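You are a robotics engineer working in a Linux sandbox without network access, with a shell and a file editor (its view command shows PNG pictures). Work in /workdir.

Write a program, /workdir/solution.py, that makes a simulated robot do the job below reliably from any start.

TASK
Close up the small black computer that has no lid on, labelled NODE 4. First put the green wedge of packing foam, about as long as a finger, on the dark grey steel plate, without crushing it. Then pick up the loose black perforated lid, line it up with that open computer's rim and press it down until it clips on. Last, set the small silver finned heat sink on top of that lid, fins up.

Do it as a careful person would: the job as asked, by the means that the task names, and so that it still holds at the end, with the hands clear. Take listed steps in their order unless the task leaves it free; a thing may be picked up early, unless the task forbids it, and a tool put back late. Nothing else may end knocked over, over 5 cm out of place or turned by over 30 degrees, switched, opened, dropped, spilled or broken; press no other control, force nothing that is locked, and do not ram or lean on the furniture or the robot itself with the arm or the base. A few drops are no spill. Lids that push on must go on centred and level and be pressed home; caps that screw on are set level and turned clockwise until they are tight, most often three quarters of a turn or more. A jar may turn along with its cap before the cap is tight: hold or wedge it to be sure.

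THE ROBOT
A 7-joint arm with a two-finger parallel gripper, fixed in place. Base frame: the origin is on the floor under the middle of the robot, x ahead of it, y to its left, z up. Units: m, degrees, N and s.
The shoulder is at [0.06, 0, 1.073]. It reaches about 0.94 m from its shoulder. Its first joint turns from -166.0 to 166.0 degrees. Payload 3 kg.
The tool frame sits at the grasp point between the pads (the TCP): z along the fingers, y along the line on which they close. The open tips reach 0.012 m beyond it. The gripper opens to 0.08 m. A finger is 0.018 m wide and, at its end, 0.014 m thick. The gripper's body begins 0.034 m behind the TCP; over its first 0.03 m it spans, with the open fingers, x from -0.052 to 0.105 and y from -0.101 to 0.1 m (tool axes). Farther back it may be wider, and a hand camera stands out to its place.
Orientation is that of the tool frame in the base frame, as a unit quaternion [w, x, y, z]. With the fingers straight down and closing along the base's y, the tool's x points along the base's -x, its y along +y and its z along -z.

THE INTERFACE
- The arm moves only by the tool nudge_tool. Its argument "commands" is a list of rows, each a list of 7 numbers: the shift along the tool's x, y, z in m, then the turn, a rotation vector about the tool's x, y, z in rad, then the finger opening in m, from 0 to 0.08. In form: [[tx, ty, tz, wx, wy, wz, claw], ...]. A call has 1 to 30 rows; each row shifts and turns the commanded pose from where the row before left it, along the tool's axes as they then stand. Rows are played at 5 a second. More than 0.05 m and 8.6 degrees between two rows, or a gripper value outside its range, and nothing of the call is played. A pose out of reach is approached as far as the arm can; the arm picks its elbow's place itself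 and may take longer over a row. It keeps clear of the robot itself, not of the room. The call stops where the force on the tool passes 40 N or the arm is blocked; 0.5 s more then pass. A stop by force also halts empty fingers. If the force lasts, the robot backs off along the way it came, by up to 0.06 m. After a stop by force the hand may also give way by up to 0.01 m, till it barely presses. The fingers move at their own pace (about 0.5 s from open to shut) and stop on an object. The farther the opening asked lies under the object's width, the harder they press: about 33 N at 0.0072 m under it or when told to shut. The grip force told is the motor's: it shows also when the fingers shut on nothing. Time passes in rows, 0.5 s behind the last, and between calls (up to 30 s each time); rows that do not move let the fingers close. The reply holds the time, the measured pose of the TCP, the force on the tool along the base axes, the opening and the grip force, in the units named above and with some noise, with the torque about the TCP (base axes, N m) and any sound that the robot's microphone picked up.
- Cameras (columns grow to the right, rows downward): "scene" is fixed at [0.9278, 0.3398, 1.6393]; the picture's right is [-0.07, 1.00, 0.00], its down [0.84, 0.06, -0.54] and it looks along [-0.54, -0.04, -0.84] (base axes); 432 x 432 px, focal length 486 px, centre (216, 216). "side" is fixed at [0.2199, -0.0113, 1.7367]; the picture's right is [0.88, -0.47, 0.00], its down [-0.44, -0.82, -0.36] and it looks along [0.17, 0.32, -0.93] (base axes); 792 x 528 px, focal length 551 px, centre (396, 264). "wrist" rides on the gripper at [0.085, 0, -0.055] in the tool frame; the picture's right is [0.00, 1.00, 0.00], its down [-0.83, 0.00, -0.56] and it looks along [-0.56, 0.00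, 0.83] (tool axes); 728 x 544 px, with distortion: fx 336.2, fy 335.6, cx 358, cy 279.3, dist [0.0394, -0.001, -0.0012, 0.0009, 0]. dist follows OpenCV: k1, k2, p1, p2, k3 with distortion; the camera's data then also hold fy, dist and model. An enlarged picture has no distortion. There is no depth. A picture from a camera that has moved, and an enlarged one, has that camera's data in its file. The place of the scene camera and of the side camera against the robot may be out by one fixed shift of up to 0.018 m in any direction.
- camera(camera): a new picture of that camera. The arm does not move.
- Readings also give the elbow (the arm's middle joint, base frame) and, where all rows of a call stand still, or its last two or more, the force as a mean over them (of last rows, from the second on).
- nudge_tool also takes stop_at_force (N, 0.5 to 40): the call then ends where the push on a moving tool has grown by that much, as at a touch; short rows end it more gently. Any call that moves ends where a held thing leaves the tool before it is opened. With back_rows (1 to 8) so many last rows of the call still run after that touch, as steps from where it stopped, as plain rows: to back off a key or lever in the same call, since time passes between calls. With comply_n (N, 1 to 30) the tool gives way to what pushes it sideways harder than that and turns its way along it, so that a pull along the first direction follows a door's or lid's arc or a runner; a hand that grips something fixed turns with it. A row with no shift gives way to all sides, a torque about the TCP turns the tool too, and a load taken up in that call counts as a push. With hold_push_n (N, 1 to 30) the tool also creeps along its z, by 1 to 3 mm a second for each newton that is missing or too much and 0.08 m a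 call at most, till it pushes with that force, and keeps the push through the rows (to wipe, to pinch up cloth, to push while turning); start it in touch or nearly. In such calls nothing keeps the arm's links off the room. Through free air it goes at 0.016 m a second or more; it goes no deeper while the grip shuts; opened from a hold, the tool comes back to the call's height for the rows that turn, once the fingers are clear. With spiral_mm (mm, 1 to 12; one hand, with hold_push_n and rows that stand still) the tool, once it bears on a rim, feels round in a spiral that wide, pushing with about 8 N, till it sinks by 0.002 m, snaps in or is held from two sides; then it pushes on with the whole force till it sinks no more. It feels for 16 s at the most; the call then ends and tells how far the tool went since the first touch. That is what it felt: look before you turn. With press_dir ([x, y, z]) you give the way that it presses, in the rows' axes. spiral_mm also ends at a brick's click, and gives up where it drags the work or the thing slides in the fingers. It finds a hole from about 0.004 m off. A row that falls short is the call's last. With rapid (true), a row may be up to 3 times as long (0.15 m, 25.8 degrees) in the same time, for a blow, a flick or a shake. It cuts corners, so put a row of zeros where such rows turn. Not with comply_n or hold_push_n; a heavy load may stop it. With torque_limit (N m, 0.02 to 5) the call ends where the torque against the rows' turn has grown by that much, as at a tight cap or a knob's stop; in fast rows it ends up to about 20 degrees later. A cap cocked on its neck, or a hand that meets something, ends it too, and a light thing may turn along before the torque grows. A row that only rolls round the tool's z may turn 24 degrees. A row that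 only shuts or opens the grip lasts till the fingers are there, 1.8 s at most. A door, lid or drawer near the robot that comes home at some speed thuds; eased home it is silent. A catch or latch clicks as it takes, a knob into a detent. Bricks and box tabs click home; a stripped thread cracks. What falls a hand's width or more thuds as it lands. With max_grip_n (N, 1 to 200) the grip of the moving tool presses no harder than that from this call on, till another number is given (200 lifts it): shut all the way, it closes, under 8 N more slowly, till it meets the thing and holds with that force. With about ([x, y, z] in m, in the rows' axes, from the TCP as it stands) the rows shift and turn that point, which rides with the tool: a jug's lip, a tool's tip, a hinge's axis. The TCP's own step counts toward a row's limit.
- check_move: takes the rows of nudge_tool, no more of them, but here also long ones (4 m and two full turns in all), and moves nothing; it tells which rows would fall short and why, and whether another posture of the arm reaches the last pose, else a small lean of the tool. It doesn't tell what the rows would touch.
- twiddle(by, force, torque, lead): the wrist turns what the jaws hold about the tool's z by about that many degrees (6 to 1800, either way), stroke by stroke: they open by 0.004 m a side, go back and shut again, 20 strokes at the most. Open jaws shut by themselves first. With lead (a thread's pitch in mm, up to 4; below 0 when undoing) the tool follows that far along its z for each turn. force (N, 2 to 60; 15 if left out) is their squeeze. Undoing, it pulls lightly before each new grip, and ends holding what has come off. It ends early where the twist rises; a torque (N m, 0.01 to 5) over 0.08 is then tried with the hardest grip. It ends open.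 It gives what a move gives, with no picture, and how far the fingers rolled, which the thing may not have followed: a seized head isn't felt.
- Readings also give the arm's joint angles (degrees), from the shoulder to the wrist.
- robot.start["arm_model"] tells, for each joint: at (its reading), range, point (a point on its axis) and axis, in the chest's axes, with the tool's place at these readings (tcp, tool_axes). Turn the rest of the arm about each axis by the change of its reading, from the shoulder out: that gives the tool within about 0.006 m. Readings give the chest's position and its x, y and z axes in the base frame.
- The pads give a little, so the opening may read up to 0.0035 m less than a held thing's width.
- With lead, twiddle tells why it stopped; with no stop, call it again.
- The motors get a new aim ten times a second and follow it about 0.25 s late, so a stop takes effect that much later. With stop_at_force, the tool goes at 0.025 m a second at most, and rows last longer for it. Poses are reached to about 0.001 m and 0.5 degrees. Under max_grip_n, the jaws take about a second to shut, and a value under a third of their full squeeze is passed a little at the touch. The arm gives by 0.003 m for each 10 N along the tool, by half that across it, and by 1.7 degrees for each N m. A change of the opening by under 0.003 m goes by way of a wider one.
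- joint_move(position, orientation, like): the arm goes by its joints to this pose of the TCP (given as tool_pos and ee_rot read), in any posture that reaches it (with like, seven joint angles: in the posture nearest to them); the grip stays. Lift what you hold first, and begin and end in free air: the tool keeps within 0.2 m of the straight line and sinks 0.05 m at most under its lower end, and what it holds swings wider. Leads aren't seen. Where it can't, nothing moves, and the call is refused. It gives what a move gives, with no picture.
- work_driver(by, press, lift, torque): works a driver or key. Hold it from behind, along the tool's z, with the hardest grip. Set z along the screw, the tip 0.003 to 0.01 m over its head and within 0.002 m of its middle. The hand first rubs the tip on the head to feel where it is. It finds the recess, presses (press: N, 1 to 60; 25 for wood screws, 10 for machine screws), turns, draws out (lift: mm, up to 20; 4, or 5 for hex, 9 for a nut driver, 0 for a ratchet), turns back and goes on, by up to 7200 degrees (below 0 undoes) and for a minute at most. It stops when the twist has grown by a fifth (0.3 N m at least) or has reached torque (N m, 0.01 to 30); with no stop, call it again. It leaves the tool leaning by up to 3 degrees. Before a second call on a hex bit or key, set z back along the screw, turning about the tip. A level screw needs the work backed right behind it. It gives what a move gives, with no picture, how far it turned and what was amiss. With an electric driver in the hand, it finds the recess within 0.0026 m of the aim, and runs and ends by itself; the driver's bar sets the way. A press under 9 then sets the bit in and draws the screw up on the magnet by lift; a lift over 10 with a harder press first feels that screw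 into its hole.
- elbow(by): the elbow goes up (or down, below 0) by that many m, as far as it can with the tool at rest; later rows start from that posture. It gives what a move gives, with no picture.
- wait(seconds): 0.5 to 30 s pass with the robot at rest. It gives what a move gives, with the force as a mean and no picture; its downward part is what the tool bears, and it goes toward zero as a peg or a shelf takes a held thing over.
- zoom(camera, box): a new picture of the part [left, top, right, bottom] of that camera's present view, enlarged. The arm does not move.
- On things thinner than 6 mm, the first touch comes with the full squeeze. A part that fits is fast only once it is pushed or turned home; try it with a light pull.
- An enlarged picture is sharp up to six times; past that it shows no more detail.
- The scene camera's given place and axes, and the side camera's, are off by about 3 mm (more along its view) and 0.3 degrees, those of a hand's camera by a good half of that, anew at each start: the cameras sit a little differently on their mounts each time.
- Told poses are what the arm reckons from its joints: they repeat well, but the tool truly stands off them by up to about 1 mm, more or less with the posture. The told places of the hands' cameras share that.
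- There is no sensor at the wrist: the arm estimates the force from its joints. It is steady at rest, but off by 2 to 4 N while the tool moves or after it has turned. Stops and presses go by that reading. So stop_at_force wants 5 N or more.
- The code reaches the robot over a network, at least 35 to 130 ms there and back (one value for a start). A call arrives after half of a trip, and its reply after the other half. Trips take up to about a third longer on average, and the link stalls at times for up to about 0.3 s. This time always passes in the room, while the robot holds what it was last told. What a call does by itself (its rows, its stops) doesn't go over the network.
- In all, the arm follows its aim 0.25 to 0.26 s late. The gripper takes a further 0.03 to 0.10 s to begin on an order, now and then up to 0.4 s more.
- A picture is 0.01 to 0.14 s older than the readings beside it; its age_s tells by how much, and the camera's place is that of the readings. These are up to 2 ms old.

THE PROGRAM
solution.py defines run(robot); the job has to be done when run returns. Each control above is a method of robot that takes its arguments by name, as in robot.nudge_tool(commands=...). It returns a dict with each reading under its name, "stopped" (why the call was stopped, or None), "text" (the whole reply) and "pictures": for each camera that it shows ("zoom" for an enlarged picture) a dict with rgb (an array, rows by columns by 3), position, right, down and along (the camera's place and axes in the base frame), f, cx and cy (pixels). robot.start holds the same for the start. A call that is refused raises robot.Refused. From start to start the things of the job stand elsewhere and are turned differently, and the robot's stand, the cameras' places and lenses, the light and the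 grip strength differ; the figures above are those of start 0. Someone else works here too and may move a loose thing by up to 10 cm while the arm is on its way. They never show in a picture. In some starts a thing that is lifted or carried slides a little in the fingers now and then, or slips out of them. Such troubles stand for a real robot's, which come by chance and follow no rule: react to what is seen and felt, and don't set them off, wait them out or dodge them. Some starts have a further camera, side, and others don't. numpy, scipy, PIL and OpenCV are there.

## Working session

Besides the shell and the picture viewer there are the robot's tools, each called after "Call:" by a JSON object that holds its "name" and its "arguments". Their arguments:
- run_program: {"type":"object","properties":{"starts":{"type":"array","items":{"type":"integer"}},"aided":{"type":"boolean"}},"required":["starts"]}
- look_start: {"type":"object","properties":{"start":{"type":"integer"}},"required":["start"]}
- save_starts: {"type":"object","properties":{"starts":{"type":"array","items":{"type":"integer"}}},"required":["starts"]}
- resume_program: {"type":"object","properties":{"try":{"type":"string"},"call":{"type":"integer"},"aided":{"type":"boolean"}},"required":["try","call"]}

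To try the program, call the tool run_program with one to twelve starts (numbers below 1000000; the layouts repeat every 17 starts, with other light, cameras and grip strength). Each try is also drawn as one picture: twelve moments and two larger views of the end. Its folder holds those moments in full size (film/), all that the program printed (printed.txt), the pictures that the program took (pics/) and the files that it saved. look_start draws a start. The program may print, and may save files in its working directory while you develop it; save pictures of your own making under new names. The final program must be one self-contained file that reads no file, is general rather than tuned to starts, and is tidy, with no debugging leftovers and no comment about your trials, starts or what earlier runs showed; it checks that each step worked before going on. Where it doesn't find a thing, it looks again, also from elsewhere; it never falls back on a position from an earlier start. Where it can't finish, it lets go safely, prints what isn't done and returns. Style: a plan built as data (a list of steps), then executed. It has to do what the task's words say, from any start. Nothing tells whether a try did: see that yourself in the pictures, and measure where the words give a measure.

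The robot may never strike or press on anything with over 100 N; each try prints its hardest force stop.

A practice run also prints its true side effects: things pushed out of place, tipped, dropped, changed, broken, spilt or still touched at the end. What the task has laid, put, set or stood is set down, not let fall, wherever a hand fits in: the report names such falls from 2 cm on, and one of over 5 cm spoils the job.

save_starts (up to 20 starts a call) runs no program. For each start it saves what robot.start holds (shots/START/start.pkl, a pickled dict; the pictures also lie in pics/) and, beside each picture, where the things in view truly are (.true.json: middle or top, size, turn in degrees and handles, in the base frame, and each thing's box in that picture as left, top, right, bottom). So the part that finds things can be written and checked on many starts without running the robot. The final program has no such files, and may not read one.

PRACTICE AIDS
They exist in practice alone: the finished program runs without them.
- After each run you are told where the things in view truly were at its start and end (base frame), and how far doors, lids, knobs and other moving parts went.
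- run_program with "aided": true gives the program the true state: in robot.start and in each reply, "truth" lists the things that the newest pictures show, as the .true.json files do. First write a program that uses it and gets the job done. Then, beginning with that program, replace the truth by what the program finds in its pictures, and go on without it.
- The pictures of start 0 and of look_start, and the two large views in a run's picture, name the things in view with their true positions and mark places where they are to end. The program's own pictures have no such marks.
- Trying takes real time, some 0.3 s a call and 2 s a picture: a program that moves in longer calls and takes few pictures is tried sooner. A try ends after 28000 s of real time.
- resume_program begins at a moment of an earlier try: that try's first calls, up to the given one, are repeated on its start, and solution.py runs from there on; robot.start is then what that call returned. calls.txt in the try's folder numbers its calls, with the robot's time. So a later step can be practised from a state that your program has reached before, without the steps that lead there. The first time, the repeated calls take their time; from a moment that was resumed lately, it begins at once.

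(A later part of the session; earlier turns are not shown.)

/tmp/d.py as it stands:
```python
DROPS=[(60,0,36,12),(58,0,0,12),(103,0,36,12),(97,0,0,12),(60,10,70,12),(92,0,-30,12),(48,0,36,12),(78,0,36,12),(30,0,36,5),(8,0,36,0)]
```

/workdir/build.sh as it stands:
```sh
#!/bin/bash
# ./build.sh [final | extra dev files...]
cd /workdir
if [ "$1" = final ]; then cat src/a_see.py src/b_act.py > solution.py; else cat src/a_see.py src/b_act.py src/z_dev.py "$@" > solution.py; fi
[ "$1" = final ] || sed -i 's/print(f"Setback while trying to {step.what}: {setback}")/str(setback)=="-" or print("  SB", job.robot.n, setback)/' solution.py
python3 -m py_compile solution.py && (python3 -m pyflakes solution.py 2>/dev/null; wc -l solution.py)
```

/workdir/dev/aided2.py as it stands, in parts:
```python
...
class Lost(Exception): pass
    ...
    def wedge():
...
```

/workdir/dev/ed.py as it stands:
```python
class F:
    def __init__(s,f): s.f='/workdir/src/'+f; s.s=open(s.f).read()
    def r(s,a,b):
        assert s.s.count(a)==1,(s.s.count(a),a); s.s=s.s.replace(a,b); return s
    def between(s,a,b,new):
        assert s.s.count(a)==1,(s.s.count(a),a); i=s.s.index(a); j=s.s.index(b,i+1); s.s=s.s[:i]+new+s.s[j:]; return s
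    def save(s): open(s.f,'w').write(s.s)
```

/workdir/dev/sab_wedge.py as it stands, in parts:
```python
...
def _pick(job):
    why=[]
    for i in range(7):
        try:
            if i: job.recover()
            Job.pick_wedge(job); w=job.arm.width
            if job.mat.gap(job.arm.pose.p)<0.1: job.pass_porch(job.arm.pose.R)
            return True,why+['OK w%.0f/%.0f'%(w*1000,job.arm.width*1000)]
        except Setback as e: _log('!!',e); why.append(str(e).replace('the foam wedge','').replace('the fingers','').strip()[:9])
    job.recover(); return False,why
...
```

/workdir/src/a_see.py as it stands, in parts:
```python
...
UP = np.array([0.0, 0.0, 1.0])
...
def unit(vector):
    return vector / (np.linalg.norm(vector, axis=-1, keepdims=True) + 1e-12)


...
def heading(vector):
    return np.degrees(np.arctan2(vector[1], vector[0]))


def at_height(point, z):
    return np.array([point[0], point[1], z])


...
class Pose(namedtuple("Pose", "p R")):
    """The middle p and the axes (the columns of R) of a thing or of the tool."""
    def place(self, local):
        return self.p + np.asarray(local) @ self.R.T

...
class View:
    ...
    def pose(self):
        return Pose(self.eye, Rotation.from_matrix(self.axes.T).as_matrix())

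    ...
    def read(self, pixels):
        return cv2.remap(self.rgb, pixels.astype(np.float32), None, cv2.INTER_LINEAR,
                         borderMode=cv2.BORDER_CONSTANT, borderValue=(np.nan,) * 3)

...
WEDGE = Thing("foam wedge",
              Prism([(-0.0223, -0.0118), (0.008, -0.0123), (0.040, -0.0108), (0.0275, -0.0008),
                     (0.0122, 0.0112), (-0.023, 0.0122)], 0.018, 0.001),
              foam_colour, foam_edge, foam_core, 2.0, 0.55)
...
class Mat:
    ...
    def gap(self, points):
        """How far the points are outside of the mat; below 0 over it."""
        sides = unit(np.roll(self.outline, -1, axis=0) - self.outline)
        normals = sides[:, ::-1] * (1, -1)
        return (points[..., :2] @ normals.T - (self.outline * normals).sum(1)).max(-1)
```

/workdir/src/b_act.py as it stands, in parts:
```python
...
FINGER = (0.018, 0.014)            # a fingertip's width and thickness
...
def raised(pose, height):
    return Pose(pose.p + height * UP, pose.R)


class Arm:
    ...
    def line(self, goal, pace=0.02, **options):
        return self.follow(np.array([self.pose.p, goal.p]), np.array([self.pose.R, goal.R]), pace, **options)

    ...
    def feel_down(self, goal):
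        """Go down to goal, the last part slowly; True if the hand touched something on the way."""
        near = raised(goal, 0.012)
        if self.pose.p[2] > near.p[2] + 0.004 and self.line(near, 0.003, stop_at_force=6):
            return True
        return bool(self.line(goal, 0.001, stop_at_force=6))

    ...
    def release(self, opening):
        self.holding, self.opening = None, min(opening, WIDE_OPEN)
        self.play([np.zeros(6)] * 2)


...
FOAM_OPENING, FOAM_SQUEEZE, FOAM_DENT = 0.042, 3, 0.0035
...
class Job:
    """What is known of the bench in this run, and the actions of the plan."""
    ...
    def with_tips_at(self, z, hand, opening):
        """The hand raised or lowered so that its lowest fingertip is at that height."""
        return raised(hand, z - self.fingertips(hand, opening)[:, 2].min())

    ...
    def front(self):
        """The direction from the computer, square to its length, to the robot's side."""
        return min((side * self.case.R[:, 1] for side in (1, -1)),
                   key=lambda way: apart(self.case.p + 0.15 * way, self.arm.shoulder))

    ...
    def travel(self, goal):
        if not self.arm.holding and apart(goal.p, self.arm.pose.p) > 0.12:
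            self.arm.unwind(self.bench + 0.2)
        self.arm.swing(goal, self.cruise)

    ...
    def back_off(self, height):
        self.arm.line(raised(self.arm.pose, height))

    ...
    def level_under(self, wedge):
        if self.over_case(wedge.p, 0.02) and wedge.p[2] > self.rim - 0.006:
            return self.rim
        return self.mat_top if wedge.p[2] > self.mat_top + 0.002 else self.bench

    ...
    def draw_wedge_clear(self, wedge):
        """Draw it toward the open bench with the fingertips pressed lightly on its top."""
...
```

```bash
cd /workdir && dev/lg 050_start414 | grep -v -e '^search' | awk '/#18 /{f=1} f{print}' | grep -e 'W=' -e measure -e '1[34] S6' -e "force': 12" -e 'stop' | cut -c1-170 | sed "s/{'stop_at_force': 12}/S12/" | awk '/^measure/{l=$0;next} {if(l)print l; l=""; print}' | awk 'NR<=26 || NR>64' | head -48; grep -c OOR runs/050_start414/log.txt
```

```text
measure_wedge -> ([0.6492 0.3374 0.8146] yaw 121.7 tilt 0.8)
 #26 59.7 13 S6 [0.6492,0.3371,0.8323] F [-0.9,1.4,2.5] w 0.004 0.0 W=[0.652,0.344,0.813,-92.0,0.0]
 #27 66.3 30 S12 [0.5327,0.3423,0.8317] F [2.2,-0.1,-1.2] w 0.004 0.1 W=[0.615,0.333,0.798,-90.0,90.0]
 #28 67.4 3 S12 [0.5246,0.343,0.8313] F [0.3,-0.2,-1.4] w 0.004 0.0 
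measure_wedge -> ([0.6155 0.3444 0.7944] yaw -92.9 tilt 83.8)
 #41 93.2 13 S6 [0.6156,0.3441,0.8235] F [-0.4,0.6,0.3] w 0.0038 0.0 
 #42 96.4 13 S6 [0.6155,0.3439,0.8132] F [-0.5,-0.5,2.0] w 0.004 0.0 W=[0.615,0.333,0.797,-90.0,90.0]
 #43 97.5 24 S12 [0.6106,0.3435,0.8131] F [0.7,0.0,0.1] w 0.0038 0.7 ); the commanded pose is now the measured one W=[0.611,0.331,0.796,-91.0,89.0]
 #44 98.7 3 [0.6111,0.3435,0.833] F [-1.3,-0.4,-0.5] w 0.0038 0.0 W=[0.611,0.331,0.798,-91.0,90.0]
measure_wedge -> ([0.6108 0.3273 0.7892] yaw 88.8 tilt 88.0)
 #55 124.1 13 S6 [0.6103,0.3273,0.8149] F [1.8,-0.3,0.4] w 0.0041 0.3 TOUCH W=[0.611,0.331,0.797,-91.0,90.0]
 #56 125.7 5 S12 [0.6103,0.3273,0.8124] F [-0.8,-0.5,2.9] w 0.0041 0.2 W=[0.611,0.331,0.796,-91.0,90.0]
 #57 130.8 23 S12 [0.5225,0.3318,0.8113] F [0.3,-1.2,-0.2] w 0.004 0.1 W=[0.606,0.332,0.798,-92.0,90.0]
measure_wedge -> ([0.6061 0.3422 0.7923] yaw -89.1 tilt 82.8)
 #71 159.8 13 S6 [0.6062,0.3422,0.8137] F [0.0,-1.2,1.5] w 0.0041 0.6 W=[0.606,0.332,0.797,-92.0,90.0]
 #72 160.8 22 S12 [0.6039,0.3417,0.814] F [-0.9,0.6,2.1] w 0.004 0.1 ); the commanded pose is now the measured one W=[0.602,0.33,0.797,-92.0,90.0]
 #73 162.0 3 [0.604,0.3418,0.8341] F [-0.2,-0.1,-0.2] w 0.004 0.0 W=[0.602,0.33,0.798,-92.0,90.0]
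measure_wedge -> ([0.6012 0.3266 0.7883] yaw 89.1 tilt 82.5)
 #84 188.0 13 S6 [0.6013,0.3262,0.8144] F [-0.9,0.2,-0.4] w 0.004 0.1 TOUCH W=[0.602,0.33,0.797,-92.0,90.0]
 #85 189.6 5 S12 [0.6014,0.3265,0.8122] F [-1.2,-0.8,2.9] w 0.0041 0.1 W=[0.602,0.33,0.796,-92.0,90.0]
 #86 194.3 21 S12 [0.5234,0.3301,0.8105] F [0.4,2.2,-0.2] w 0.004 0.0 W=[0.575,0.327,0.789,-71.0,180.0]
measure_wedge -> ([0.5801 0.3243 0.7881] yaw 74.6 tilt 0.9)
 #98 221.1 14 S6 [0.5807,0.3244,0.806] F [-2.2,0.4,3.6] w 0.004 0.1 W=[0.575,0.327,0.787,-71.0,180.0]
 #99 224.9 16 S12 [0.524,0.3265,0.8059] F [2.1,-0.2,1.3] w 0.004 0.0 W=[0.531,0.329,0.787,-70.0,180.0]
 #100 226.1 3 [0.5242,0.3267,0.825] F [1.5,0.1,-0.8] w 0.004 0.1 W=[0.531,0.329,0.789,-70.0,180.0]
measure_wedge -> ([0.5359 0.3263 0.7876] yaw 75.9 tilt 1.5)
measure_wedge -> ([0.6045 0.3391 0.7875] yaw 122.6 tilt 81.6)
 #213 465.7 14 S6 [0.6046,0.3394,0.8139] F [-0.1,0.5,1.9] w 0.0038 0.1 W=[0.606,0.338,0.785,-57.0,90.0]
 #214 470.7 22 S12 [0.5248,0.3431,0.8124] F [1.5,-1.5,-0.8] w 0.0038 0.2 W=[0.603,0.341,0.786,-58.0,90.0]
measure_wedge -> ([0.6029 0.3393 0.7881] yaw 121.9 tilt 83.2)
 #226 501.3 13 S6 [0.6025,0.3405,0.8148] F [-0.2,-0.1,-0.4] w 0.004 0.2 TOUCH W=[0.603,0.342,0.785,-57.0,90.0]
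 #227 502.9 5 S12 [0.6028,0.3404,0.8124] F [0.7,1.1,3.9] w 0.0038 0.2 W=[0.603,0.342,0.784,-57.0,90.0]
 #228 507.6 21 S12 [0.5247,0.343,0.8112] F [-1.9,-0.2,-0.6] w 0.004 0.1 W=[0.599,0.343,0.786,-58.0,90.0]
measure_wedge -> ([0.5925 0.3549 0.7904] yaw -57.7 tilt 88.6)
 #242 541.1 14 S6 [0.5926,0.3546,0.8136] F [0.9,1.7,2.1] w 0.004 0.2 W=[0.6,0.343,0.785,-58.0,90.0]
 #243 545.3 18 S12 [0.5244,0.357,0.8126] F [0.4,0.2,0.6] w 0.004 0.0 W=[0.597,0.346,0.786,-58.0,90.0]
measure_wedge -> ([0.5892 0.3581 0.7918] yaw -57.2 tilt 89.3)
 #257 579.1 14 S6 [0.589,0.3579,0.8135] F [0.5,-0.5,3.2] w 0.004 0.6 W=[0.597,0.346,0.785,-58.0,90.0]
 #258 583.2 18 S12 [0.5247,0.3611,0.8128] F [-0.3,0.4,-1.3] w 0.004 0.0 W=[0.594,0.349,0.786,-58.0,90.0]
measure_wedge -> ([0.5955 0.345 0.7921] yaw 119.7 tilt 83.4)
 #274 628.5 13 S6 [0.5954,0.3448,0.8143] F [-0.3,-0.4,1.0] w 0.0047 0.1 TOUCH W=[0.594,0.349,0.785,-58.0,90.0]
 #275 630.1 5 S12 [0.5953,0.3449,0.8123] F [-1.4,-0.6,3.0] w 0.0049 0.1 W=[0.594,0.349,0.784,-58.0,90.0]
 #276 634.4 19 S12 [0.5252,0.3477,0.8106] F [0.7,0.8,-0.6] w 0.0047 0.2 W=[0.589,0.35,0.786,-59.0,90.0]
measure_wedge -> ([0.5923 0.3467 0.7907] yaw 123.4 tilt 84.6)
 #288 664.9 14 S6 [0.5929,0.347,0.8146] F [-0.7,-1.0,-0.1] w 0.0029 0.4 TOUCH W=[0.589,0.35,0.785,-59.0,90.0]
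 #289 666.5 5 S12 [0.593,0.3472,0.8124] F [-1.0,-0.4,2.9] w 0.0029 0.4 W=[0.589,0.35,0.784,-59.0,90.0]
 #290 670.7 18 S12 [0.5248,0.3507,0.8102] F [0.2,1.0,-3.7] w 0.0029 0.0 W=[0.58,0.354,0.786,-59.0,90.0]
measure_wedge -> ([0.5824 0.3506 0.7917] yaw 120.1 tilt 87.7)
0
```

```bash
cd /workdir/dev && cat > /tmp/e.py <<'E'
from ed import F
f=F('b_act.py')
f.between('    def draw_wedge_clear(self, wedge):','    def lay_wedge','''    def draw_wedge_clear(self, wedge):
        """Wipe it toward the open bench with the fingertips pressed lightly on its top. If it lies
        on its side, they press on its outer half only, so that it can roll over."""
        arm, way = self.arm, self.front()
        point, height, distance = wedge.p, WEDGE.shape.height, 0.11 - self.mat.gap(wedge.p)
        if wedge.tilt > 45:
            across = unit(np.cross(UP, wedge.R[:, 0]))
            way = across * np.sign(across @ way)
            point = wedge.place((-0.006, 0, 0)) + way * FINGER[0] / 2
            height, distance = WEDGE.shape.width, 0.035
        hand = arm.hand(at_height(point, max(arm.pose.p[2], self.rim + 0.02)), heading(-way))
        self.travel(hand)
        arm.release(0.004)
        if arm.feel_down(self.with_tips_at(self.level_under(wedge) + height - FOAM_DENT, hand, 0.004)):
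            arm.line(raised(arm.pose, -FOAM_DENT), 0.001, stop_at_force=12)
        arm.line(Pose(arm.pose.p + distance * way, hand.R), 0.004, stop_at_force=12)
        self.last_seen[WEDGE.name] = Pose(arm.pose.p, wedge.R)
        self.back_off(0.02)

''')
f.save()
E
python3 - < /tmp/e.py; cd ..; python3 - <<'E'
s=open('dev/sab_wedge.py').read()
s=s.replace(".strip()[:9])",".strip()[:9].replace('lay where','>%.0f/%.0f'%((_S['W'][:3]-_C0.p)@job.front()*1000,_S['W'][4])))")
open('dev/sab_wedge.py','w').write(s)
E
python3 dev/res.py 047_start414 13 3 /tmp/d.py dev/sab_wedge.py
```

```text
1621 solution.py
```

Call:
{"name": "resume_program", "arguments": {"try": "047_start414", "call": 13, "aided": true}}

```text
start 414: the program ran to its end; ended at 1184 s after 579 calls; force stops 1, the hardest at 40 N; side effects: foam wedge tipped; picture: runs/051_start414/film.png
truly, at the start (base frame, m): foam wedge middle [0.696, 0.34, 0.835], turned -91.0 degrees; steel plate middle [0.335, 0.125, 0.782], turned 120.0 degrees; studded computer middle [0.71, 0.333, 0.817], turned 87.0 degrees; heat sink middle [0.584, 0.537, 0.785], turned -51.0 degrees; black computer lid middle [0.43, 0.3, 0.782], turned -90.0 degrees; torn card scrap middle [0.758, 0.096, 0.783], its own corners [[0.752, 0.134, 0.783], [0.721, 0.09, 0.791], [0.769, 0.061, 0.786], [0.798, 0.104, 0.784]], 100% lying open; node 4 power button middle [0.689, 0.286, 0.82], slid to -0.0 (shut 0.0, open 0.001)
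truly, at the end (base frame, m): foam wedge middle [0.524, 0.341, 0.798], turned -16.0 degrees; steel plate middle [0.335, 0.125, 0.782], turned 120.0 degrees; studded computer middle [0.71, 0.333, 0.817], turned 87.0 degrees; heat sink middle [0.584, 0.537, 0.785], turned -51.0 degrees; black computer lid middle [0.43, 0.3, 0.782], turned -90.0 degrees; router power plug middle [0.672, 0.41, 0.813], turned -92.0 degrees; mini router middle [0.711, 0.427, 0.817], turned -92.0 degrees; adapter lead plug middle [0.751, 0.297, 0.813], turned 87.0 degrees
truly, parts that move: node 4 power button slides from 0 (shut) to 1 (open) mm: -0 at the start, -0 to -0 on the way, -0 at the end; router reset button slides from 0 (shut) to 1 (open) mm: -0 at the start, -0 to -0 on the way, -0 at the end; node 2 cooling fan turns from 0 (shut) to 360 (open) degrees: -0 at the start, -0 to -0 on the way, 0 at the end; node 3 power button slides from 0 (shut) to 1 (open) mm: -0 at the start, -0 to -0 on the way, -0 at the end
#12 (x9 y60 z0.814 a36 t0) >94/90 >119/180 >182/180 OK w21/21  
#69 (x2 y64 z0.814 a33 t180) >93/90 >106/0 >147/90 >159/180 >183/180 OK w20/20  
#164 (x1 y110 z0.789 a68 t180) >160/180 >176/180 OK w20/20  
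#209 (x4 y102 z0.789 a33 t180) >147/90 >161/0 OK w20/20  
#254 (x16 y61 z0.814 a71 t0) OK w20/20  
#271 (x2 y92 z0.789 a-3 t0) >133/90 >156/180 >184/180 OK w19/19  
#327 (x1 y60 z0.811 a42 t90) >64/0 >94/90 >116/180 >150/90 >161/0 OK w21/21  
#417 (x-5 y91 z0.798 a6 t90) >114/180 >149/180 >169/180 >188/180 OK w20/20  
#491 (x-4 y68 z0.811 a7 t90) >95/0 >158/90 >183/180 OK w20/20  
#550 (x11 y1 z0.832 a71 t81) OK w12/12  
Done: the wedge is on the plate, the lid is clipped on and the heat sink stands on it.
clock 1177.8 calls 574 bench 0.7790 lens [-0.5886  0.484  -0.5797]
```

```bash
cd /workdir && dev/lg 051_start414 | grep -v '^search' | grep -B3 -A2 'the commanded pose is now' | cut -c1-170; cd dev; cat > /tmp/e.py <<'E'
from ed import F
f=F('b_act.py')
f.r("np.maximum(-0.015 - self.mat.gap(palm), 0)","np.maximum(-0.032 - self.mat.gap(palm), 0)")
f.r("[Job.lay_wedge, Job.check_wedge], 20)","[Job.lay_wedge, Job.check_wedge], 28)")
f.save()
E
python3 - < /tmp/e.py; cd ..; dev/lg 047_start411 | grep -v '^search' | grep -e 'C=' -e '!!' -e max_grip | cut -c1-190
```

```text
 #248 519.1 2 [0.5428,0.3435,0.8335] F [-4.4,3.8,-3.3] w 0.0427 0.1 
 #249 522.1 12 S6 [0.5431,0.342,0.8004] F [0.4,-1.4,0.7] w 0.0427 0.1 
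 #250 525.3 13 S6 [0.5429,0.3432,0.7922] F [-1.1,0.0,2.6] w 0.0428 0.5 
 #251 527.3 1 {'max_grip_n': 3} [0.543,0.343,0.7922] F [-0.3,1.1,-1.0] w 0.023 1.5 ); the commanded pose is now the measured one W=[0.549,0.345,0.789,-124.0,0.0]
 #252 528.9 3 [0.5434,0.3438,0.7927] F [0.5,1.0,-0.7] w 0.0212 0.7 W=[0.549,0.346,0.789,-124.0,1.0]
 #253 530.8 6 [0.5428,0.3436,0.8393] F [0.4,1.4,-1.8] w 0.0196 1.8 W=[0.549,0.345,0.835,-124.0,1.0]
start W=[0.746,0.34,0.835,-91.0,13.0] C=[0.76,0.333,0.817,87.0,0.0] L=[0.48,0.3,0.782,-90.0,0.0] H=[0.544,0.454,0.785,-164.0,0.0] P=[0.668,-0.116,0.782,-106.0,0.0]
 #21 28.5 1 {'max_grip_n': 3} [0.7446,0.3318,0.8451] F [1.4,0.1,-1.3] w 0.0236 1.5 W=[0.746,0.34,0.837,-91.0,10.0]
 #40 60.5 1 {'max_grip_n': 3} [0.75,0.3112,0.8441] F [-1.6,0.9,1.8] w 0.0135 2.1 W=[0.753,0.32,0.829,-126.0,30.0] C=[0.761,0.333,0.817,87.0,0.0]
 #41 62.2 3 [0.751,0.3114,0.8458] F [2.2,0.6,6.6] w 0.0 0.7 W=[0.752,0.323,0.827,-124.0,22.0] C=[0.76,0.332,0.817,86.0,0.0]
!! Setback('the fingers missed the foam wedge')
 #52 82.8 1 {'max_grip_n': 3} [0.7448,0.3086,0.8405] F [1.4,0.7,2.6] w 0.0234 1.1 W=[0.753,0.323,0.829,-127.0,22.0] C=[0.762,0.332,0.817,85.0,0.0]
 #53 84.5 3 [0.7449,0.3086,0.8406] F [0.3,0.1,1.6] w 0.0215 2.0 W=[0.753,0.323,0.829,-128.0,21.0] C=[0.762,0.332,0.817,84.0,0.0]
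 #74 114.3 13 S6 [0.7043,0.3385,0.8407] F [-2.6,0.7,3.3] w 0.042 0.1 W=[0.713,0.339,0.829,-179.0,30.0] C=[0.763,0.332,0.817,84.0,0.0]
 #75 116.5 1 {'max_grip_n': 3} [0.7047,0.3379,0.8405] F [-0.9,-0.5,3.9] w 0.022 2.3 W=[0.707,0.332,0.827,176.0,31.0] C=[0.76,0.337,0.817,82.0,0.0]
 #76 118.2 3 [0.7046,0.3378,0.8405] F [-0.1,0.6,4.2] w 0.0205 2.3 C=[0.759,0.338,0.817,82.0,0.0]
!! Setback('the foam wedge does not stay where it was seen')
!! Setback('the foam wedge does not stay where it was seen')
 #128 198.1 1 {'max_grip_n': 3} [0.6625,0.3355,0.7925] F [-0.8,-2.5,5.0] w 0.0226 2.1 W=[0.673,0.329,0.806,133.0,46.0]
!! Setback('the foam wedge is not wholly on the plate')
 #150 234.7 1 {'max_grip_n': 3} [0.6832,-0.0985,0.7981] F [-0.5,-0.8,-0.5] w 0.0203 9.0 W=[0.69,-0.098,0.794,-151.0,1.0]
 #169 263.6 1 {'max_grip_n': 200} [0.4805,0.2988,0.7925] F [0.3,1.1,0.5] w 0.0659 30.1 
!! Setback('the open computer was not where it had been')
 #202 310.1 1 {'max_grip_n': 200} [0.5698,0.3418,0.7923] F [-0.3,-0.9,0.8] w 0.0659 30.0 
 #211 320.9 14 S6 [0.7602,0.3376,0.8421] F [2.0,0.5,0.2] w 0.0659 29.8 TOUCH C=[0.76,0.339,0.817,82.0,0.0] L=[0.76,0.338,0.832,-98.0,0.0]
 #212 322.6 6 {'hold_push_n': 24} [0.7605,0.3379,0.8405] F [-3.9,-2.2,23.6] w 0.0659 30.0 snap C=[0.761,0.339,0.816,81.0,0.0] L=[0.761,0.339,0.83,-99.0,0.0]
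 #213 324.4 6 {'hold_push_n': 2} [0.7594,0.3371,0.8409] F [2.0,0.6,2.1] w 0.0659 29.8 C=[0.759,0.338,0.817,81.0,0.0] L=[0.759,0.338,0.831,-99.0,0.0]
 #220 335.5 6 {'hold_push_n': 24} [0.761,0.3383,0.8446] F [-6.6,-4.1,24.4] w 0.0338 0.6 C=[0.762,0.339,0.816,81.0,0.0] L=[0.761,0.339,0.83,-99.0,0.0]
 #221 337.4 6 {'hold_push_n': 2} [0.7601,0.338,0.8448] F [0.4,-1.1,1.6] w 0.0336 0.0 C=[0.761,0.339,0.817,81.0,0.0] L=[0.761,0.339,0.831,-99.0,0.0]
 #324 434.8 1 {'max_grip_n': 200} [0.5441,0.4538,0.794] F [0.1,0.8,0.5] w 0.0272 29.5 H=[0.544,0.454,0.786,-164.0,0.0]
```

```bash
cd /workdir && ./build.sh && cat dev/sum.py | head -40
```

```text
1576 solution.py
import sys,glob,json,os,re,numpy as np
for d in sorted(glob.glob('/workdir/runs/'+sys.argv[1]),key=lambda d:int(d.split('start')[-1])):
    L=open(d+'/log.txt').read().split('\n'); out=[]
    for i,l in enumerate(L):
        if l.startswith('!!'):
            c=[x for x in L[:i] if x.startswith('  #')][-1]
            out.append(c.split()[0]+' '+l[12:-2][-38:]+' '+' '.join(re.findall(r'[WLHC]=\[[^]]*\]',c)).replace(', ',','))
    print(os.path.basename(d),*out,sep='\n   ')
```

Call:
{"name": "run_program", "arguments": {"starts": [501,502,503,504,505,506,507,508,509,510,511,512], "aided": true}}

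```text
start 501: the program ran to its end; ended at 148 s after 92 calls; force stops 0; side effects: none; picture: runs/052_start501/film.png
truly, at the start (base frame, m): foam wedge middle [0.39, -0.696, 0.835], turned 179.0 degrees; steel plate middle [0.151, -0.26, 0.782], turned -87.0 degrees; studded computer middle [0.383, -0.71, 0.817], turned -3.0 degrees; heat sink middle [0.289, -0.546, 0.785], turned -177.0 degrees; black computer lid middle [0.35, -0.43, 0.782], turned -180.0 degrees; router power plug middle [0.46, -0.672, 0.813], turned 178.0 degrees; mini router middle [0.477, -0.711, 0.817], turned 178.0 degrees; black computer lid middle [0.565, -0.72, 0.831], turned -2.0 degrees; studded computer middle [0.565, -0.72, 0.817], turned -2.0 degrees
truly, at the end (base frame, m): foam wedge middle [0.145, -0.266, 0.794], turned 76.0 degrees; steel plate middle [0.151, -0.26, 0.782], turned -86.0 degrees; studded computer middle [0.383, -0.712, 0.817], turned -3.0 degrees; heat sink middle [0.38, -0.712, 0.838], turned -92.0 degrees; black computer lid middle [0.383, -0.712, 0.831], turned 177.0 degrees; foam crumb middle [0.202, -0.588, 0.781], turned 131.0 degrees; router power plug middle [0.46, -0.673, 0.813], turned 178.0 degrees
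truly, parts that move: node 4 power button slides from 0 (shut) to 1 (open) mm: -0 at the start, -0 to -0 on the way, -0 at the end; node 3 power button slides from 0 (shut) to 1 (open) mm: -0 at the start, -0 to -0 on the way, -0 at the end; node 2 cooling fan turns from 0 (shut) to 360 (open) degrees: -0 at the start, -0 to -0 on the way, -0 at the end; router reset button slides from 0 (shut) to 1 (open) mm: -0 at the start, -0 to -0 on the way, -0 at the end
Done: the wedge is on the plate, the lid is clipped on and the heat sink stands on it.
clock 144.6 calls 90 bench 0.7805 lens [ 2.7747  0.1958 -1.9384]

start 502: the program ran to its end; ended at 128 s after 88 calls; force stops 0; side effects: none; picture: runs/052_start502/film.png
truly, at the start (base frame, m): foam wedge middle [0.803, -0.252, 0.835], turned -136.0 degrees; steel plate middle [0.423, -0.208, 0.782], turned -110.0 degrees; studded computer middle [0.808, -0.267, 0.817], turned 42.0 degrees; heat sink middle [0.854, 0.146, 0.785], turned -64.0 degrees; black computer lid middle [0.587, -0.092, 0.782], turned -135.0 degrees
truly, at the end (base frame, m): foam wedge middle [0.432, -0.206, 0.794], turned -143.0 degrees; steel plate middle [0.423, -0.208, 0.782], turned -110.0 degrees; studded computer middle [0.809, -0.267, 0.817], turned 42.0 degrees; heat sink middle [0.809, -0.267, 0.838], turned -47.0 degrees; black computer lid middle [0.809, -0.267, 0.831], turned -138.0 degrees
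truly, parts that move: node 2 cooling fan turns from 0 (shut) to 360 (open) degrees: -0 at the start, -0 to -0 on the way, -0 at the end; node 4 power button slides from 0 (shut) to 1 (open) mm: -0 at the start, -0 to -0 on the way, -0 at the end; router reset button slides from 0 (shut) to 1 (open) mm: -0 at the start, -0 to -0 on the way, -0 at the end; node 3 power button slides from 0 (shut) to 1 (open) mm: -0 at the start, -0 to -0 on the way, -0 at the end
Done: the wedge is on the plate, the lid is clipped on and the heat sink stands on it.
clock 125.0 calls 86 bench 0.7804 lens [-1.0805 -0.1888  0.3965]

start 503: the program ran to its end; ended at 159 s after 111 calls; force stops 0; side effects: none; picture: runs/052_start503/film.png
truly, at the start (base frame, m): foam wedge middle [0.696, 0.29, 0.835], turned -91.0 degrees; steel plate middle [0.424, -0.003, 0.782], turned 10.0 degrees; studded computer middle [0.71, 0.283, 0.817], turned 87.0 degrees; heat sink middle [0.394, 0.618, 0.785], turned 154.0 degrees; black computer lid middle [0.43, 0.25, 0.782], turned -90.0 degrees; router power plug middle [0.672, 0.36, 0.813], turned -92.0 degrees; mini router middle [0.711, 0.377, 0.817], turned -92.0 degrees; adapter lead plug middle [0.751, 0.246, 0.813], turned 87.0 degrees; node 3 power button middle [0.7, 0.418, 0.82], slid to -0.0 (shut 0.0, open 0.001); black computer lid middle [0.72, 0.465, 0.831], turned 88.0 degrees
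truly, at the end (base frame, m): foam wedge middle [0.431, -0.008, 0.794], turned 156.0 degrees; steel plate middle [0.424, -0.003, 0.782], turned 10.0 degrees; studded computer middle [0.71, 0.283, 0.817], turned 87.0 degrees; heat sink middle [0.71, 0.28, 0.838], turned 177.0 degrees; black computer lid middle [0.71, 0.283, 0.831], turned -93.0 degrees; router power plug middle [0.673, 0.36, 0.813], turned -92.0 degrees; mini router middle [0.711, 0.377, 0.817], turned -92.0 degrees; adapter lead plug middle [0.751, 0.247, 0.813], turned 87.0 degrees; black computer lid middle [0.721, 0.465, 0.831], turned 88.0 degrees
truly, parts that move: node 3 power button slides from 0 (shut) to 1 (open) mm: -0 at the start, -0 to -0 on the way, -0 at the end; node 2 cooling fan turns from 0 (shut) to 360 (open) degrees: -0 at the start, -0 to -0 on the way, -0 at the end; node 4 power button slides from 0 (shut) to 1 (open) mm: -0 at the start, -0 to -0 on the way, -0 at the end; router reset button slides from 0 (shut) to 1 (open) mm: -0 at the start, -0 to -0 on the way, -0 at the end
  SB 81 the fingers lost their hold on the heat sink
Done: the wedge is on the plate, the lid is clipped on and the heat sink stands on it.
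clock 155.6 calls 109 bench 0.7771 lens [ 1.8081 -0.0994  0.2146]

start 504: the program ran to its end; ended at 155 s after 120 calls; force stops 1, the hardest at 40 N; side effects: none; picture: runs/052_start504/film.png
truly, at the start (base frame, m): foam wedge middle [0.39, -0.696, 0.835], turned 179.0 degrees; steel plate middle [-0.004, -0.581, 0.782], turned -158.0 degrees; studded computer middle [0.383, -0.71, 0.817], turned -3.0 degrees; heat sink middle [0.282, -0.487, 0.785], turned 48.0 degrees; black computer lid middle [0.35, -0.43, 0.782], turned -180.0 degrees
truly, at the end (base frame, m): foam wedge middle [0.004, -0.584, 0.794], turned 170.0 degrees; steel plate middle [-0.004, -0.581, 0.782], turned -158.0 degrees; studded computer middle [0.383, -0.712, 0.817], turned -3.0 degrees; heat sink middle [0.378, -0.713, 0.838], turned 87.0 degrees; black computer lid middle [0.383, -0.712, 0.831], turned 177.0 degrees; foam crumb middle [0.279, -0.523, 0.781], turned 143.0 degrees; foam crumb middle [0.202, -0.588, 0.781], turned 131.0 degrees; router power plug middle [0.46, -0.673, 0.813], turned 178.0 degrees
truly, parts that move: node 2 cooling fan turns from 0 (shut) to 360 (open) degrees: -0 at the start, -0 to -0 on the way, -0 at the end; node 4 power button slides from 0 (shut) to 1 (open) mm: -0 at the start, -0 to -0 on the way, -0 at the end; router reset button slides from 0 (shut) to 1 (open) mm: -0 at the start, -0 to -0 on the way, -0 at the end; node 3 power button slides from 0 (shut) to 1 (open) mm: -0 at the start, -0 to -0 on the way, -0 at the end
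Done: the wedge is on the plate, the lid is clipped on and the heat sink stands on it.
clock 152.2 calls 118 bench 0.7795 lens [-1.351  -1.014  -2.4646]

start 505: the program ran to its end; ended at 215 s after 148 calls; force stops 0; side effects: none; picture: runs/052_start505/film.png
truly, at the start (base frame, m): foam wedge middle [0.31, 0.746, 0.835], turned -1.0 degrees; steel plate middle [0.51, 0.39, 0.782], turned 23.0 degrees; studded computer middle [0.317, 0.76, 0.817], turned 177.0 degrees; heat sink middle [0.18, 0.483, 0.785], turned -61.0 degrees; black computer lid middle [0.35, 0.48, 0.782], turned 0.0 degrees; router power plug middle [0.24, 0.722, 0.813], turned -2.0 degrees; mini router middle [0.223, 0.761, 0.817], turned -2.0 degrees
truly, at the end (base frame, m): foam wedge middle [0.502, 0.393, 0.794], turned -10.0 degrees; steel plate middle [0.51, 0.39, 0.782], turned 23.0 degrees; studded computer middle [0.319, 0.763, 0.817], turned 177.0 degrees; heat sink middle [0.318, 0.763, 0.838], turned -93.0 degrees; black computer lid middle [0.318, 0.762, 0.83], turned -3.0 degrees; router power plug middle [0.241, 0.722, 0.813], turned -2.0 degrees; mini router middle [0.223, 0.761, 0.817], turned -2.0 degrees
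truly, parts that move: router reset button slides from 0 (shut) to 1 (open) mm: -0 at the start, -0 to -0 on the way, -0 at the end; node 3 power button slides from 0 (shut) to 1 (open) mm: -0 at the start, -0 to -0 on the way, -0 at the end; node 2 cooling fan turns from 0 (shut) to 360 (open) degrees: -0 at the start, -0 to -0 on the way, -0 at the end; node 4 power button slides from 0 (shut) to 1 (open) mm: -0 at the start, -0 to -0 on the way, -0 at the end
  SB 26 the fingers lost their hold on the foam wedge
  SB 62 the fingers lost their hold on the lid
  SB 83 the fingers lost their hold on the lid
  SB 134 the computer is not to be seen with its lid flush
Done: the wedge is on the plate, the lid is clipped on and the heat sink stands on it.
clock 212.6 calls 146 bench 0.7810 lens [-3.3586 -0.591   1.4266]

start 506: the program ran to its end; ended at 333 s after 230 calls; force stops 0; side effects: none; picture: runs/052_start506/film.png
truly, at the start (base frame, m): foam wedge middle [0.746, 0.34, 0.835], turned -91.0 degrees; steel plate middle [0.36, 0.045, 0.782], turned 139.0 degrees; studded computer middle [0.76, 0.333, 0.817], turned 87.0 degrees; heat sink middle [0.493, 0.588, 0.785], turned 90.0 degrees; black computer lid middle [0.48, 0.3, 0.782], turned -90.0 degrees
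truly, at the end (base frame, m): foam wedge middle [0.366, 0.041, 0.794], turned 156.0 degrees; steel plate middle [0.36, 0.045, 0.782], turned 139.0 degrees; studded computer middle [0.759, 0.333, 0.817], turned 87.0 degrees; heat sink middle [0.759, 0.333, 0.838], turned -3.0 degrees; black computer lid middle [0.759, 0.333, 0.831], turned -93.0 degrees; router power plug middle [0.723, 0.41, 0.813], turned -92.0 degrees
truly, parts that move: node 2 cooling fan turns from 0 (shut) to 360 (open) degrees: -0 at the start, -0 to -0 on the way, -0 at the end; node 4 power button slides from 0 (shut) to 1 (open) mm: -0 at the start, -0 to -0 on the way, -0 at the end; router reset button slides from 0 (shut) to 1 (open) mm: -0 at the start, -0 to -0 on the way, -0 at the end; node 3 power button slides from 0 (shut) to 1 (open) mm: -0 at the start, -0 to -0 on the way, -0 at the end; test key slides from 0 (shut) to 2 (open) mm: -0 at the start, -0 to -0 on the way, -0 at the end; node 1 cooling fan turns from 0 (shut) to 360 (open) degrees: -0 at the start, -0 to -0 on the way, -0 at the end
  SB 25 the fingers lost their hold on the foam wedge
  SB 43 the fingers lost their hold on the foam wedge
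  SB 70 the fingers lost their hold on the foam wedge
  SB 106 the fingers lost their hold on the lid
  SB 124 the fingers lost their hold on the lid
  SB 203 the fingers lost their hold on the heat sink
Done: the wedge is on the plate, the lid is clipped on and the heat sink stands on it.
clock 330.0 calls 228 bench 0.7795 lens [ 0.8516 -0.2716 -2.7037]

start 507: the program ran to its end; ended at 158 s after 110 calls; force stops 0; side effects: none; picture: runs/052_start507/film.png
truly, at the start (base frame, m): foam wedge middle [0.696, 0.34, 0.835], turned -91.0 degrees; steel plate middle [0.49, 0.022, 0.782], turned -90.0 degrees; studded computer middle [0.71, 0.333, 0.817], turned 87.0 degrees; heat sink middle [0.426, 0.208, 0.785], turned 4.0 degrees; black computer lid middle [0.43, 0.3, 0.782], turned -90.0 degrees; torn card scrap middle [0.758, 0.096, 0.783], its own corners [[0.752, 0.134, 0.783], [0.721, 0.09, 0.791], [0.769, 0.061, 0.786], [0.798, 0.104, 0.784]], 100% lying open; adapter lead plug middle [0.751, 0.296, 0.813], turned 87.0 degrees; router power plug middle [0.672, 0.41, 0.813], turned -92.0 degrees; dark foam shaving middle [0.791, 0.171, 0.781], turned -90.0 degrees; mini router middle [0.711, 0.427, 0.817], turned -92.0 degrees; adapter lead middle [0.832, 0.105, 0.793]
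truly, at the end (base frame, m): foam wedge middle [0.496, 0.026, 0.794], turned -124.0 degrees; steel plate middle [0.49, 0.022, 0.782], turned -90.0 degrees; studded computer middle [0.712, 0.334, 0.817], turned 87.0 degrees; heat sink middle [0.712, 0.334, 0.838], turned -2.0 degrees; black computer lid middle [0.712, 0.334, 0.831], turned -93.0 degrees; router power plug middle [0.673, 0.41, 0.813], turned -92.0 degrees; mini router middle [0.711, 0.427, 0.817], turned -92.0 degrees; adapter lead plug middle [0.752, 0.298, 0.813], turned 87.0 degrees
truly, parts that move: node 3 power button slides from 0 (shut) to 1 (open) mm: -0 at the start, -0 to -0 on the way, -0 at the end; node 4 power button slides from 0 (shut) to 1 (open) mm: -0 at the start, -0 to -0 on the way, -0 at the end; node 2 cooling fan turns from 0 (shut) to 360 (open) degrees: -0 at the start, -0 to -0 on the way, -0 at the end; router reset button slides from 0 (shut) to 1 (open) mm: -0 at the start, -0 to -0 on the way, -0 at the end
  SB 83 the fingers lost their hold on the heat sink
Done: the wedge is on the plate, the lid is clipped on and the heat sink stands on it.
clock 154.4 calls 108 bench 0.7809 lens [-0.487  -0.7376 -0.479 ]

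start 508: the program ran to its end; ended at 179 s after 144 calls; force stops 0; side effects: none; picture: runs/052_start508/film.png
truly, at the start (base frame, m): foam wedge middle [0.696, 0.34, 0.835], turned -91.0 degrees; steel plate middle [0.466, -0.007, 0.782], turned -159.0 degrees; studded computer middle [0.71, 0.333, 0.817], turned 87.0 degrees; heat sink middle [0.578, 0.379, 0.785], turned -94.0 degrees; black computer lid middle [0.43, 0.3, 0.782], turned -90.0 degrees; router power plug middle [0.672, 0.41, 0.813], turned -92.0 degrees; mini router middle [0.711, 0.427, 0.817], turned -92.0 degrees; black computer lid middle [0.72, 0.515, 0.831], turned 88.0 degrees; adapter lead plug middle [0.751, 0.296, 0.813], turned 87.0 degrees; studded computer middle [0.72, 0.515, 0.817], turned 88.0 degrees
truly, at the end (base frame, m): foam wedge middle [0.473, -0.006, 0.794], turned 169.0 degrees; steel plate middle [0.466, -0.007, 0.782], turned -159.0 degrees; studded computer middle [0.711, 0.332, 0.817], turned 87.0 degrees; heat sink middle [0.712, 0.335, 0.838], turned 177.0 degrees; black computer lid middle [0.711, 0.332, 0.831], turned -93.0 degrees; router power plug middle [0.673, 0.41, 0.813], turned -92.0 degrees; mini router middle [0.712, 0.427, 0.817], turned -92.0 degrees; adapter lead plug middle [0.752, 0.296, 0.813], turned 87.0 degrees
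truly, parts that move: node 2 cooling fan turns from 0 (shut) to 360 (open) degrees: -0 at the start, -0 to -0 on the way, -0 at the end; node 4 power button slides from 0 (shut) to 1 (open) mm: -0 at the start, -0 to -0 on the way, -0 at the end; router reset button slides from 0 (shut) to 1 (open) mm: -0 at the start, -0 to -0 on the way, -0 at the end; node 3 power button slides from 0 (shut) to 1 (open) mm: -0 at the start, -0 to -0 on the way, -0 at the end; power strip switch turns from -11 (shut) to 11 (open) degrees: -11 at the start, -11 to -11 on the way, -11 at the end
Done: the wedge is on the plate, the lid is clipped on and the heat sink stands on it.
clock 175.6 calls 142 bench 0.7825 lens [-2.4779 -1.2879  1.6789]

start 509: the program ran to its end; ended at 164 s after 117 calls; force stops 0; side effects: none; picture: runs/052_start509/film.png
truly, at the start (base frame, m): foam wedge middle [0.534, 0.591, 0.835], turned -46.0 degrees; steel plate middle [0.542, 0.123, 0.782], turned 42.0 degrees; studded computer middle [0.549, 0.596, 0.817], turned 132.0 degrees; heat sink middle [0.172, 0.393, 0.785], turned -114.0 degrees; black computer lid middle [0.375, 0.375, 0.782], turned -45.0 degrees
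truly, at the end (base frame, m): foam wedge middle [0.551, 0.123, 0.794], turned -170.0 degrees; steel plate middle [0.542, 0.123, 0.782], turned 42.0 degrees; studded computer middle [0.551, 0.597, 0.817], turned 132.0 degrees; heat sink middle [0.551, 0.598, 0.838], turned -138.0 degrees; black computer lid middle [0.551, 0.597, 0.831], turned -48.0 degrees; router power plug middle [0.469, 0.624, 0.813], turned -47.0 degrees; mini router middle [0.484, 0.664, 0.817], turned -47.0 degrees
truly, parts that move: node 2 cooling fan turns from 0 (shut) to 360 (open) degrees: -0 at the start, -0 to -0 on the way, -0 at the end; router reset button slides from 0 (shut) to 1 (open) mm: -0 at the start, -0 to -0 on the way, -0 at the end; node 4 power button slides from 0 (shut) to 1 (open) mm: -0 at the start, -0 to -0 on the way, -0 at the end; node 3 power button slides from 0 (shut) to 1 (open) mm: -0 at the start, -0 to -0 on the way, -0 at the end
  SB 87 the fingers lost their hold on the heat sink
Done: the wedge is on the plate, the lid is clipped on and the heat sink stands on it.
clock 161.6 calls 115 bench 0.7792 lens [-1.1283  0.8211  4.2936]

start 510: the program ran to its end; ended at 124 s after 88 calls; force stops 0; side effects: none; picture: runs/052_start510/film.png
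truly, at the start (base frame, m): foam wedge middle [0.696, 0.34, 0.835], turned -91.0 degrees; steel plate middle [0.358, 0.086, 0.782], turned 51.0 degrees; studded computer middle [0.71, 0.333, 0.817], turned 87.0 degrees; heat sink middle [0.399, 0.565, 0.785], turned -2.0 degrees; black computer lid middle [0.43, 0.3, 0.782], turned -90.0 degrees
truly, at the end (base frame, m): foam wedge middle [0.365, 0.086, 0.794], turned -161.0 degrees; steel plate middle [0.358, 0.086, 0.782], turned 51.0 degrees; studded computer middle [0.711, 0.333, 0.817], turned 87.0 degrees; heat sink middle [0.712, 0.334, 0.838], turned -1.0 degrees; black computer lid middle [0.711, 0.333, 0.831], turned -92.0 degrees; router power plug middle [0.673, 0.41, 0.813], turned -92.0 degrees; mini router middle [0.712, 0.427, 0.817], turned -92.0 degrees; adapter lead plug middle [0.752, 0.297, 0.813], turned 87.0 degrees
truly, parts that move: node 2 cooling fan turns from 0 (shut) to 360 (open) degrees: -0 at the start, -0 to -0 on the way, -0 at the end; node 4 power button slides from 0 (shut) to 1 (open) mm: -0 at the start, -0 to -0 on the way, -0 at the end; router reset button slides from 0 (shut) to 1 (open) mm: -0 at the start, -0 to -0 on the way, -0 at the end; node 3 power button slides from 0 (shut) to 1 (open) mm: -0 at the start, -0 to -0 on the way, -0 at the end
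Done: the wedge is on the plate, the lid is clipped on and the heat sink stands on it.
clock 120.4 calls 86 bench 0.7810 lens [-0.7603 -0.325  -1.6561]

start 511: the program ran to its end; ended at 129 s after 88 calls; force stops 0; side effects: none; picture: runs/052_start511/film.png
truly, at the start (base frame, m): foam wedge middle [0.696, 0.34, 0.835], turned -91.0 degrees; steel plate middle [0.384, 0.023, 0.782], turned -176.0 degrees; studded computer middle [0.71, 0.333, 0.817], turned 87.0 degrees; heat sink middle [0.543, 0.328, 0.785], turned 106.0 degrees; black computer lid middle [0.43, 0.3, 0.782], turned -90.0 degrees
truly, at the end (base frame, m): foam wedge middle [0.388, 0.017, 0.794], turned 153.0 degrees; steel plate middle [0.384, 0.023, 0.782], turned -176.0 degrees; studded computer middle [0.711, 0.333, 0.817], turned 87.0 degrees; heat sink middle [0.712, 0.333, 0.838], turned 177.0 degrees; black computer lid middle [0.711, 0.333, 0.831], turned -93.0 degrees; foam crumb middle [0.588, 0.152, 0.781], turned -139.0 degrees; node 4 power button middle [0.69, 0.287, 0.82], slid to -0.0 (shut 0.0, open 0.001); router power plug middle [0.673, 0.41, 0.813], turned -92.0 degrees; memory card middle [0.709, 0.291, 0.809], turned 177.0 degrees; mini router middle [0.712, 0.427, 0.817], turned -92.0 degrees; adapter lead plug middle [0.752, 0.297, 0.813], turned 87.0 degrees
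truly, parts that move: node 2 cooling fan turns from 0 (shut) to 360 (open) degrees: -0 at the start, -0 to -0 on the way, -0 at the end; router reset button slides from 0 (shut) to 1 (open) mm: -0 at the start, -0 to -0 on the way, -0 at the end; node 4 power button slides from 0 (shut) to 1 (open) mm: -0 at the start, -0 to -0 on the way, -0 at the end; node 3 power button slides from 0 (shut) to 1 (open) mm: -0 at the start, -0 to -0 on the way, -0 at the end
Done: the wedge is on the plate, the lid is clipped on and the heat sink stands on it.
clock 125.6 calls 86 bench 0.7810 lens [ 0.0479 -2.1884 -5.0995]

start 512: the program ran to its end; ended at 147 s after 105 calls; force stops 1, the hardest at 40 N; side effects: none; picture: runs/052_start512/film.png
truly, at the start (base frame, m): foam wedge middle [0.746, 0.34, 0.835], turned -91.0 degrees; steel plate middle [0.359, -0.049, 0.782], turned -48.0 degrees; studded computer middle [0.76, 0.333, 0.817], turned 87.0 degrees; heat sink middle [0.5, 0.204, 0.785], turned 157.0 degrees; black computer lid middle [0.48, 0.3, 0.782], turned -90.0 degrees; router power plug middle [0.722, 0.41, 0.813], turned -92.0 degrees
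truly, at the end (base frame, m): foam wedge middle [0.363, -0.056, 0.794], turned 138.0 degrees; steel plate middle [0.359, -0.049, 0.782], turned -48.0 degrees; studded computer middle [0.761, 0.333, 0.817], turned 87.0 degrees; heat sink middle [0.761, 0.33, 0.838], turned 177.0 degrees; black computer lid middle [0.761, 0.333, 0.831], turned -93.0 degrees; foam crumb middle [0.638, 0.152, 0.781], turned -139.0 degrees; router power plug middle [0.723, 0.41, 0.813], turned -92.0 degrees
truly, parts that move: node 2 cooling fan turns from 0 (shut) to 360 (open) degrees: -0 at the start, -0 to -0 on the way, -0 at the end; node 4 power button slides from 0 (shut) to 1 (open) mm: -0 at the start, -0 to -0 on the way, -0 at the end; router reset button slides from 0 (shut) to 1 (open) mm: -0 at the start, -0 to -0 on the way, -0 at the end; node 3 power button slides from 0 (shut) to 1 (open) mm: -0 at the start, -0 to -0 on the way, -0 at the end
  SB 45 the fingers lost their hold on the lid
Done: the wedge is on the plate, the lid is clipped on and the heat sink stands on it.
clock 144.4 calls 103 bench 0.7780 lens [ 0.5128  0.0584 -0.5033]
```

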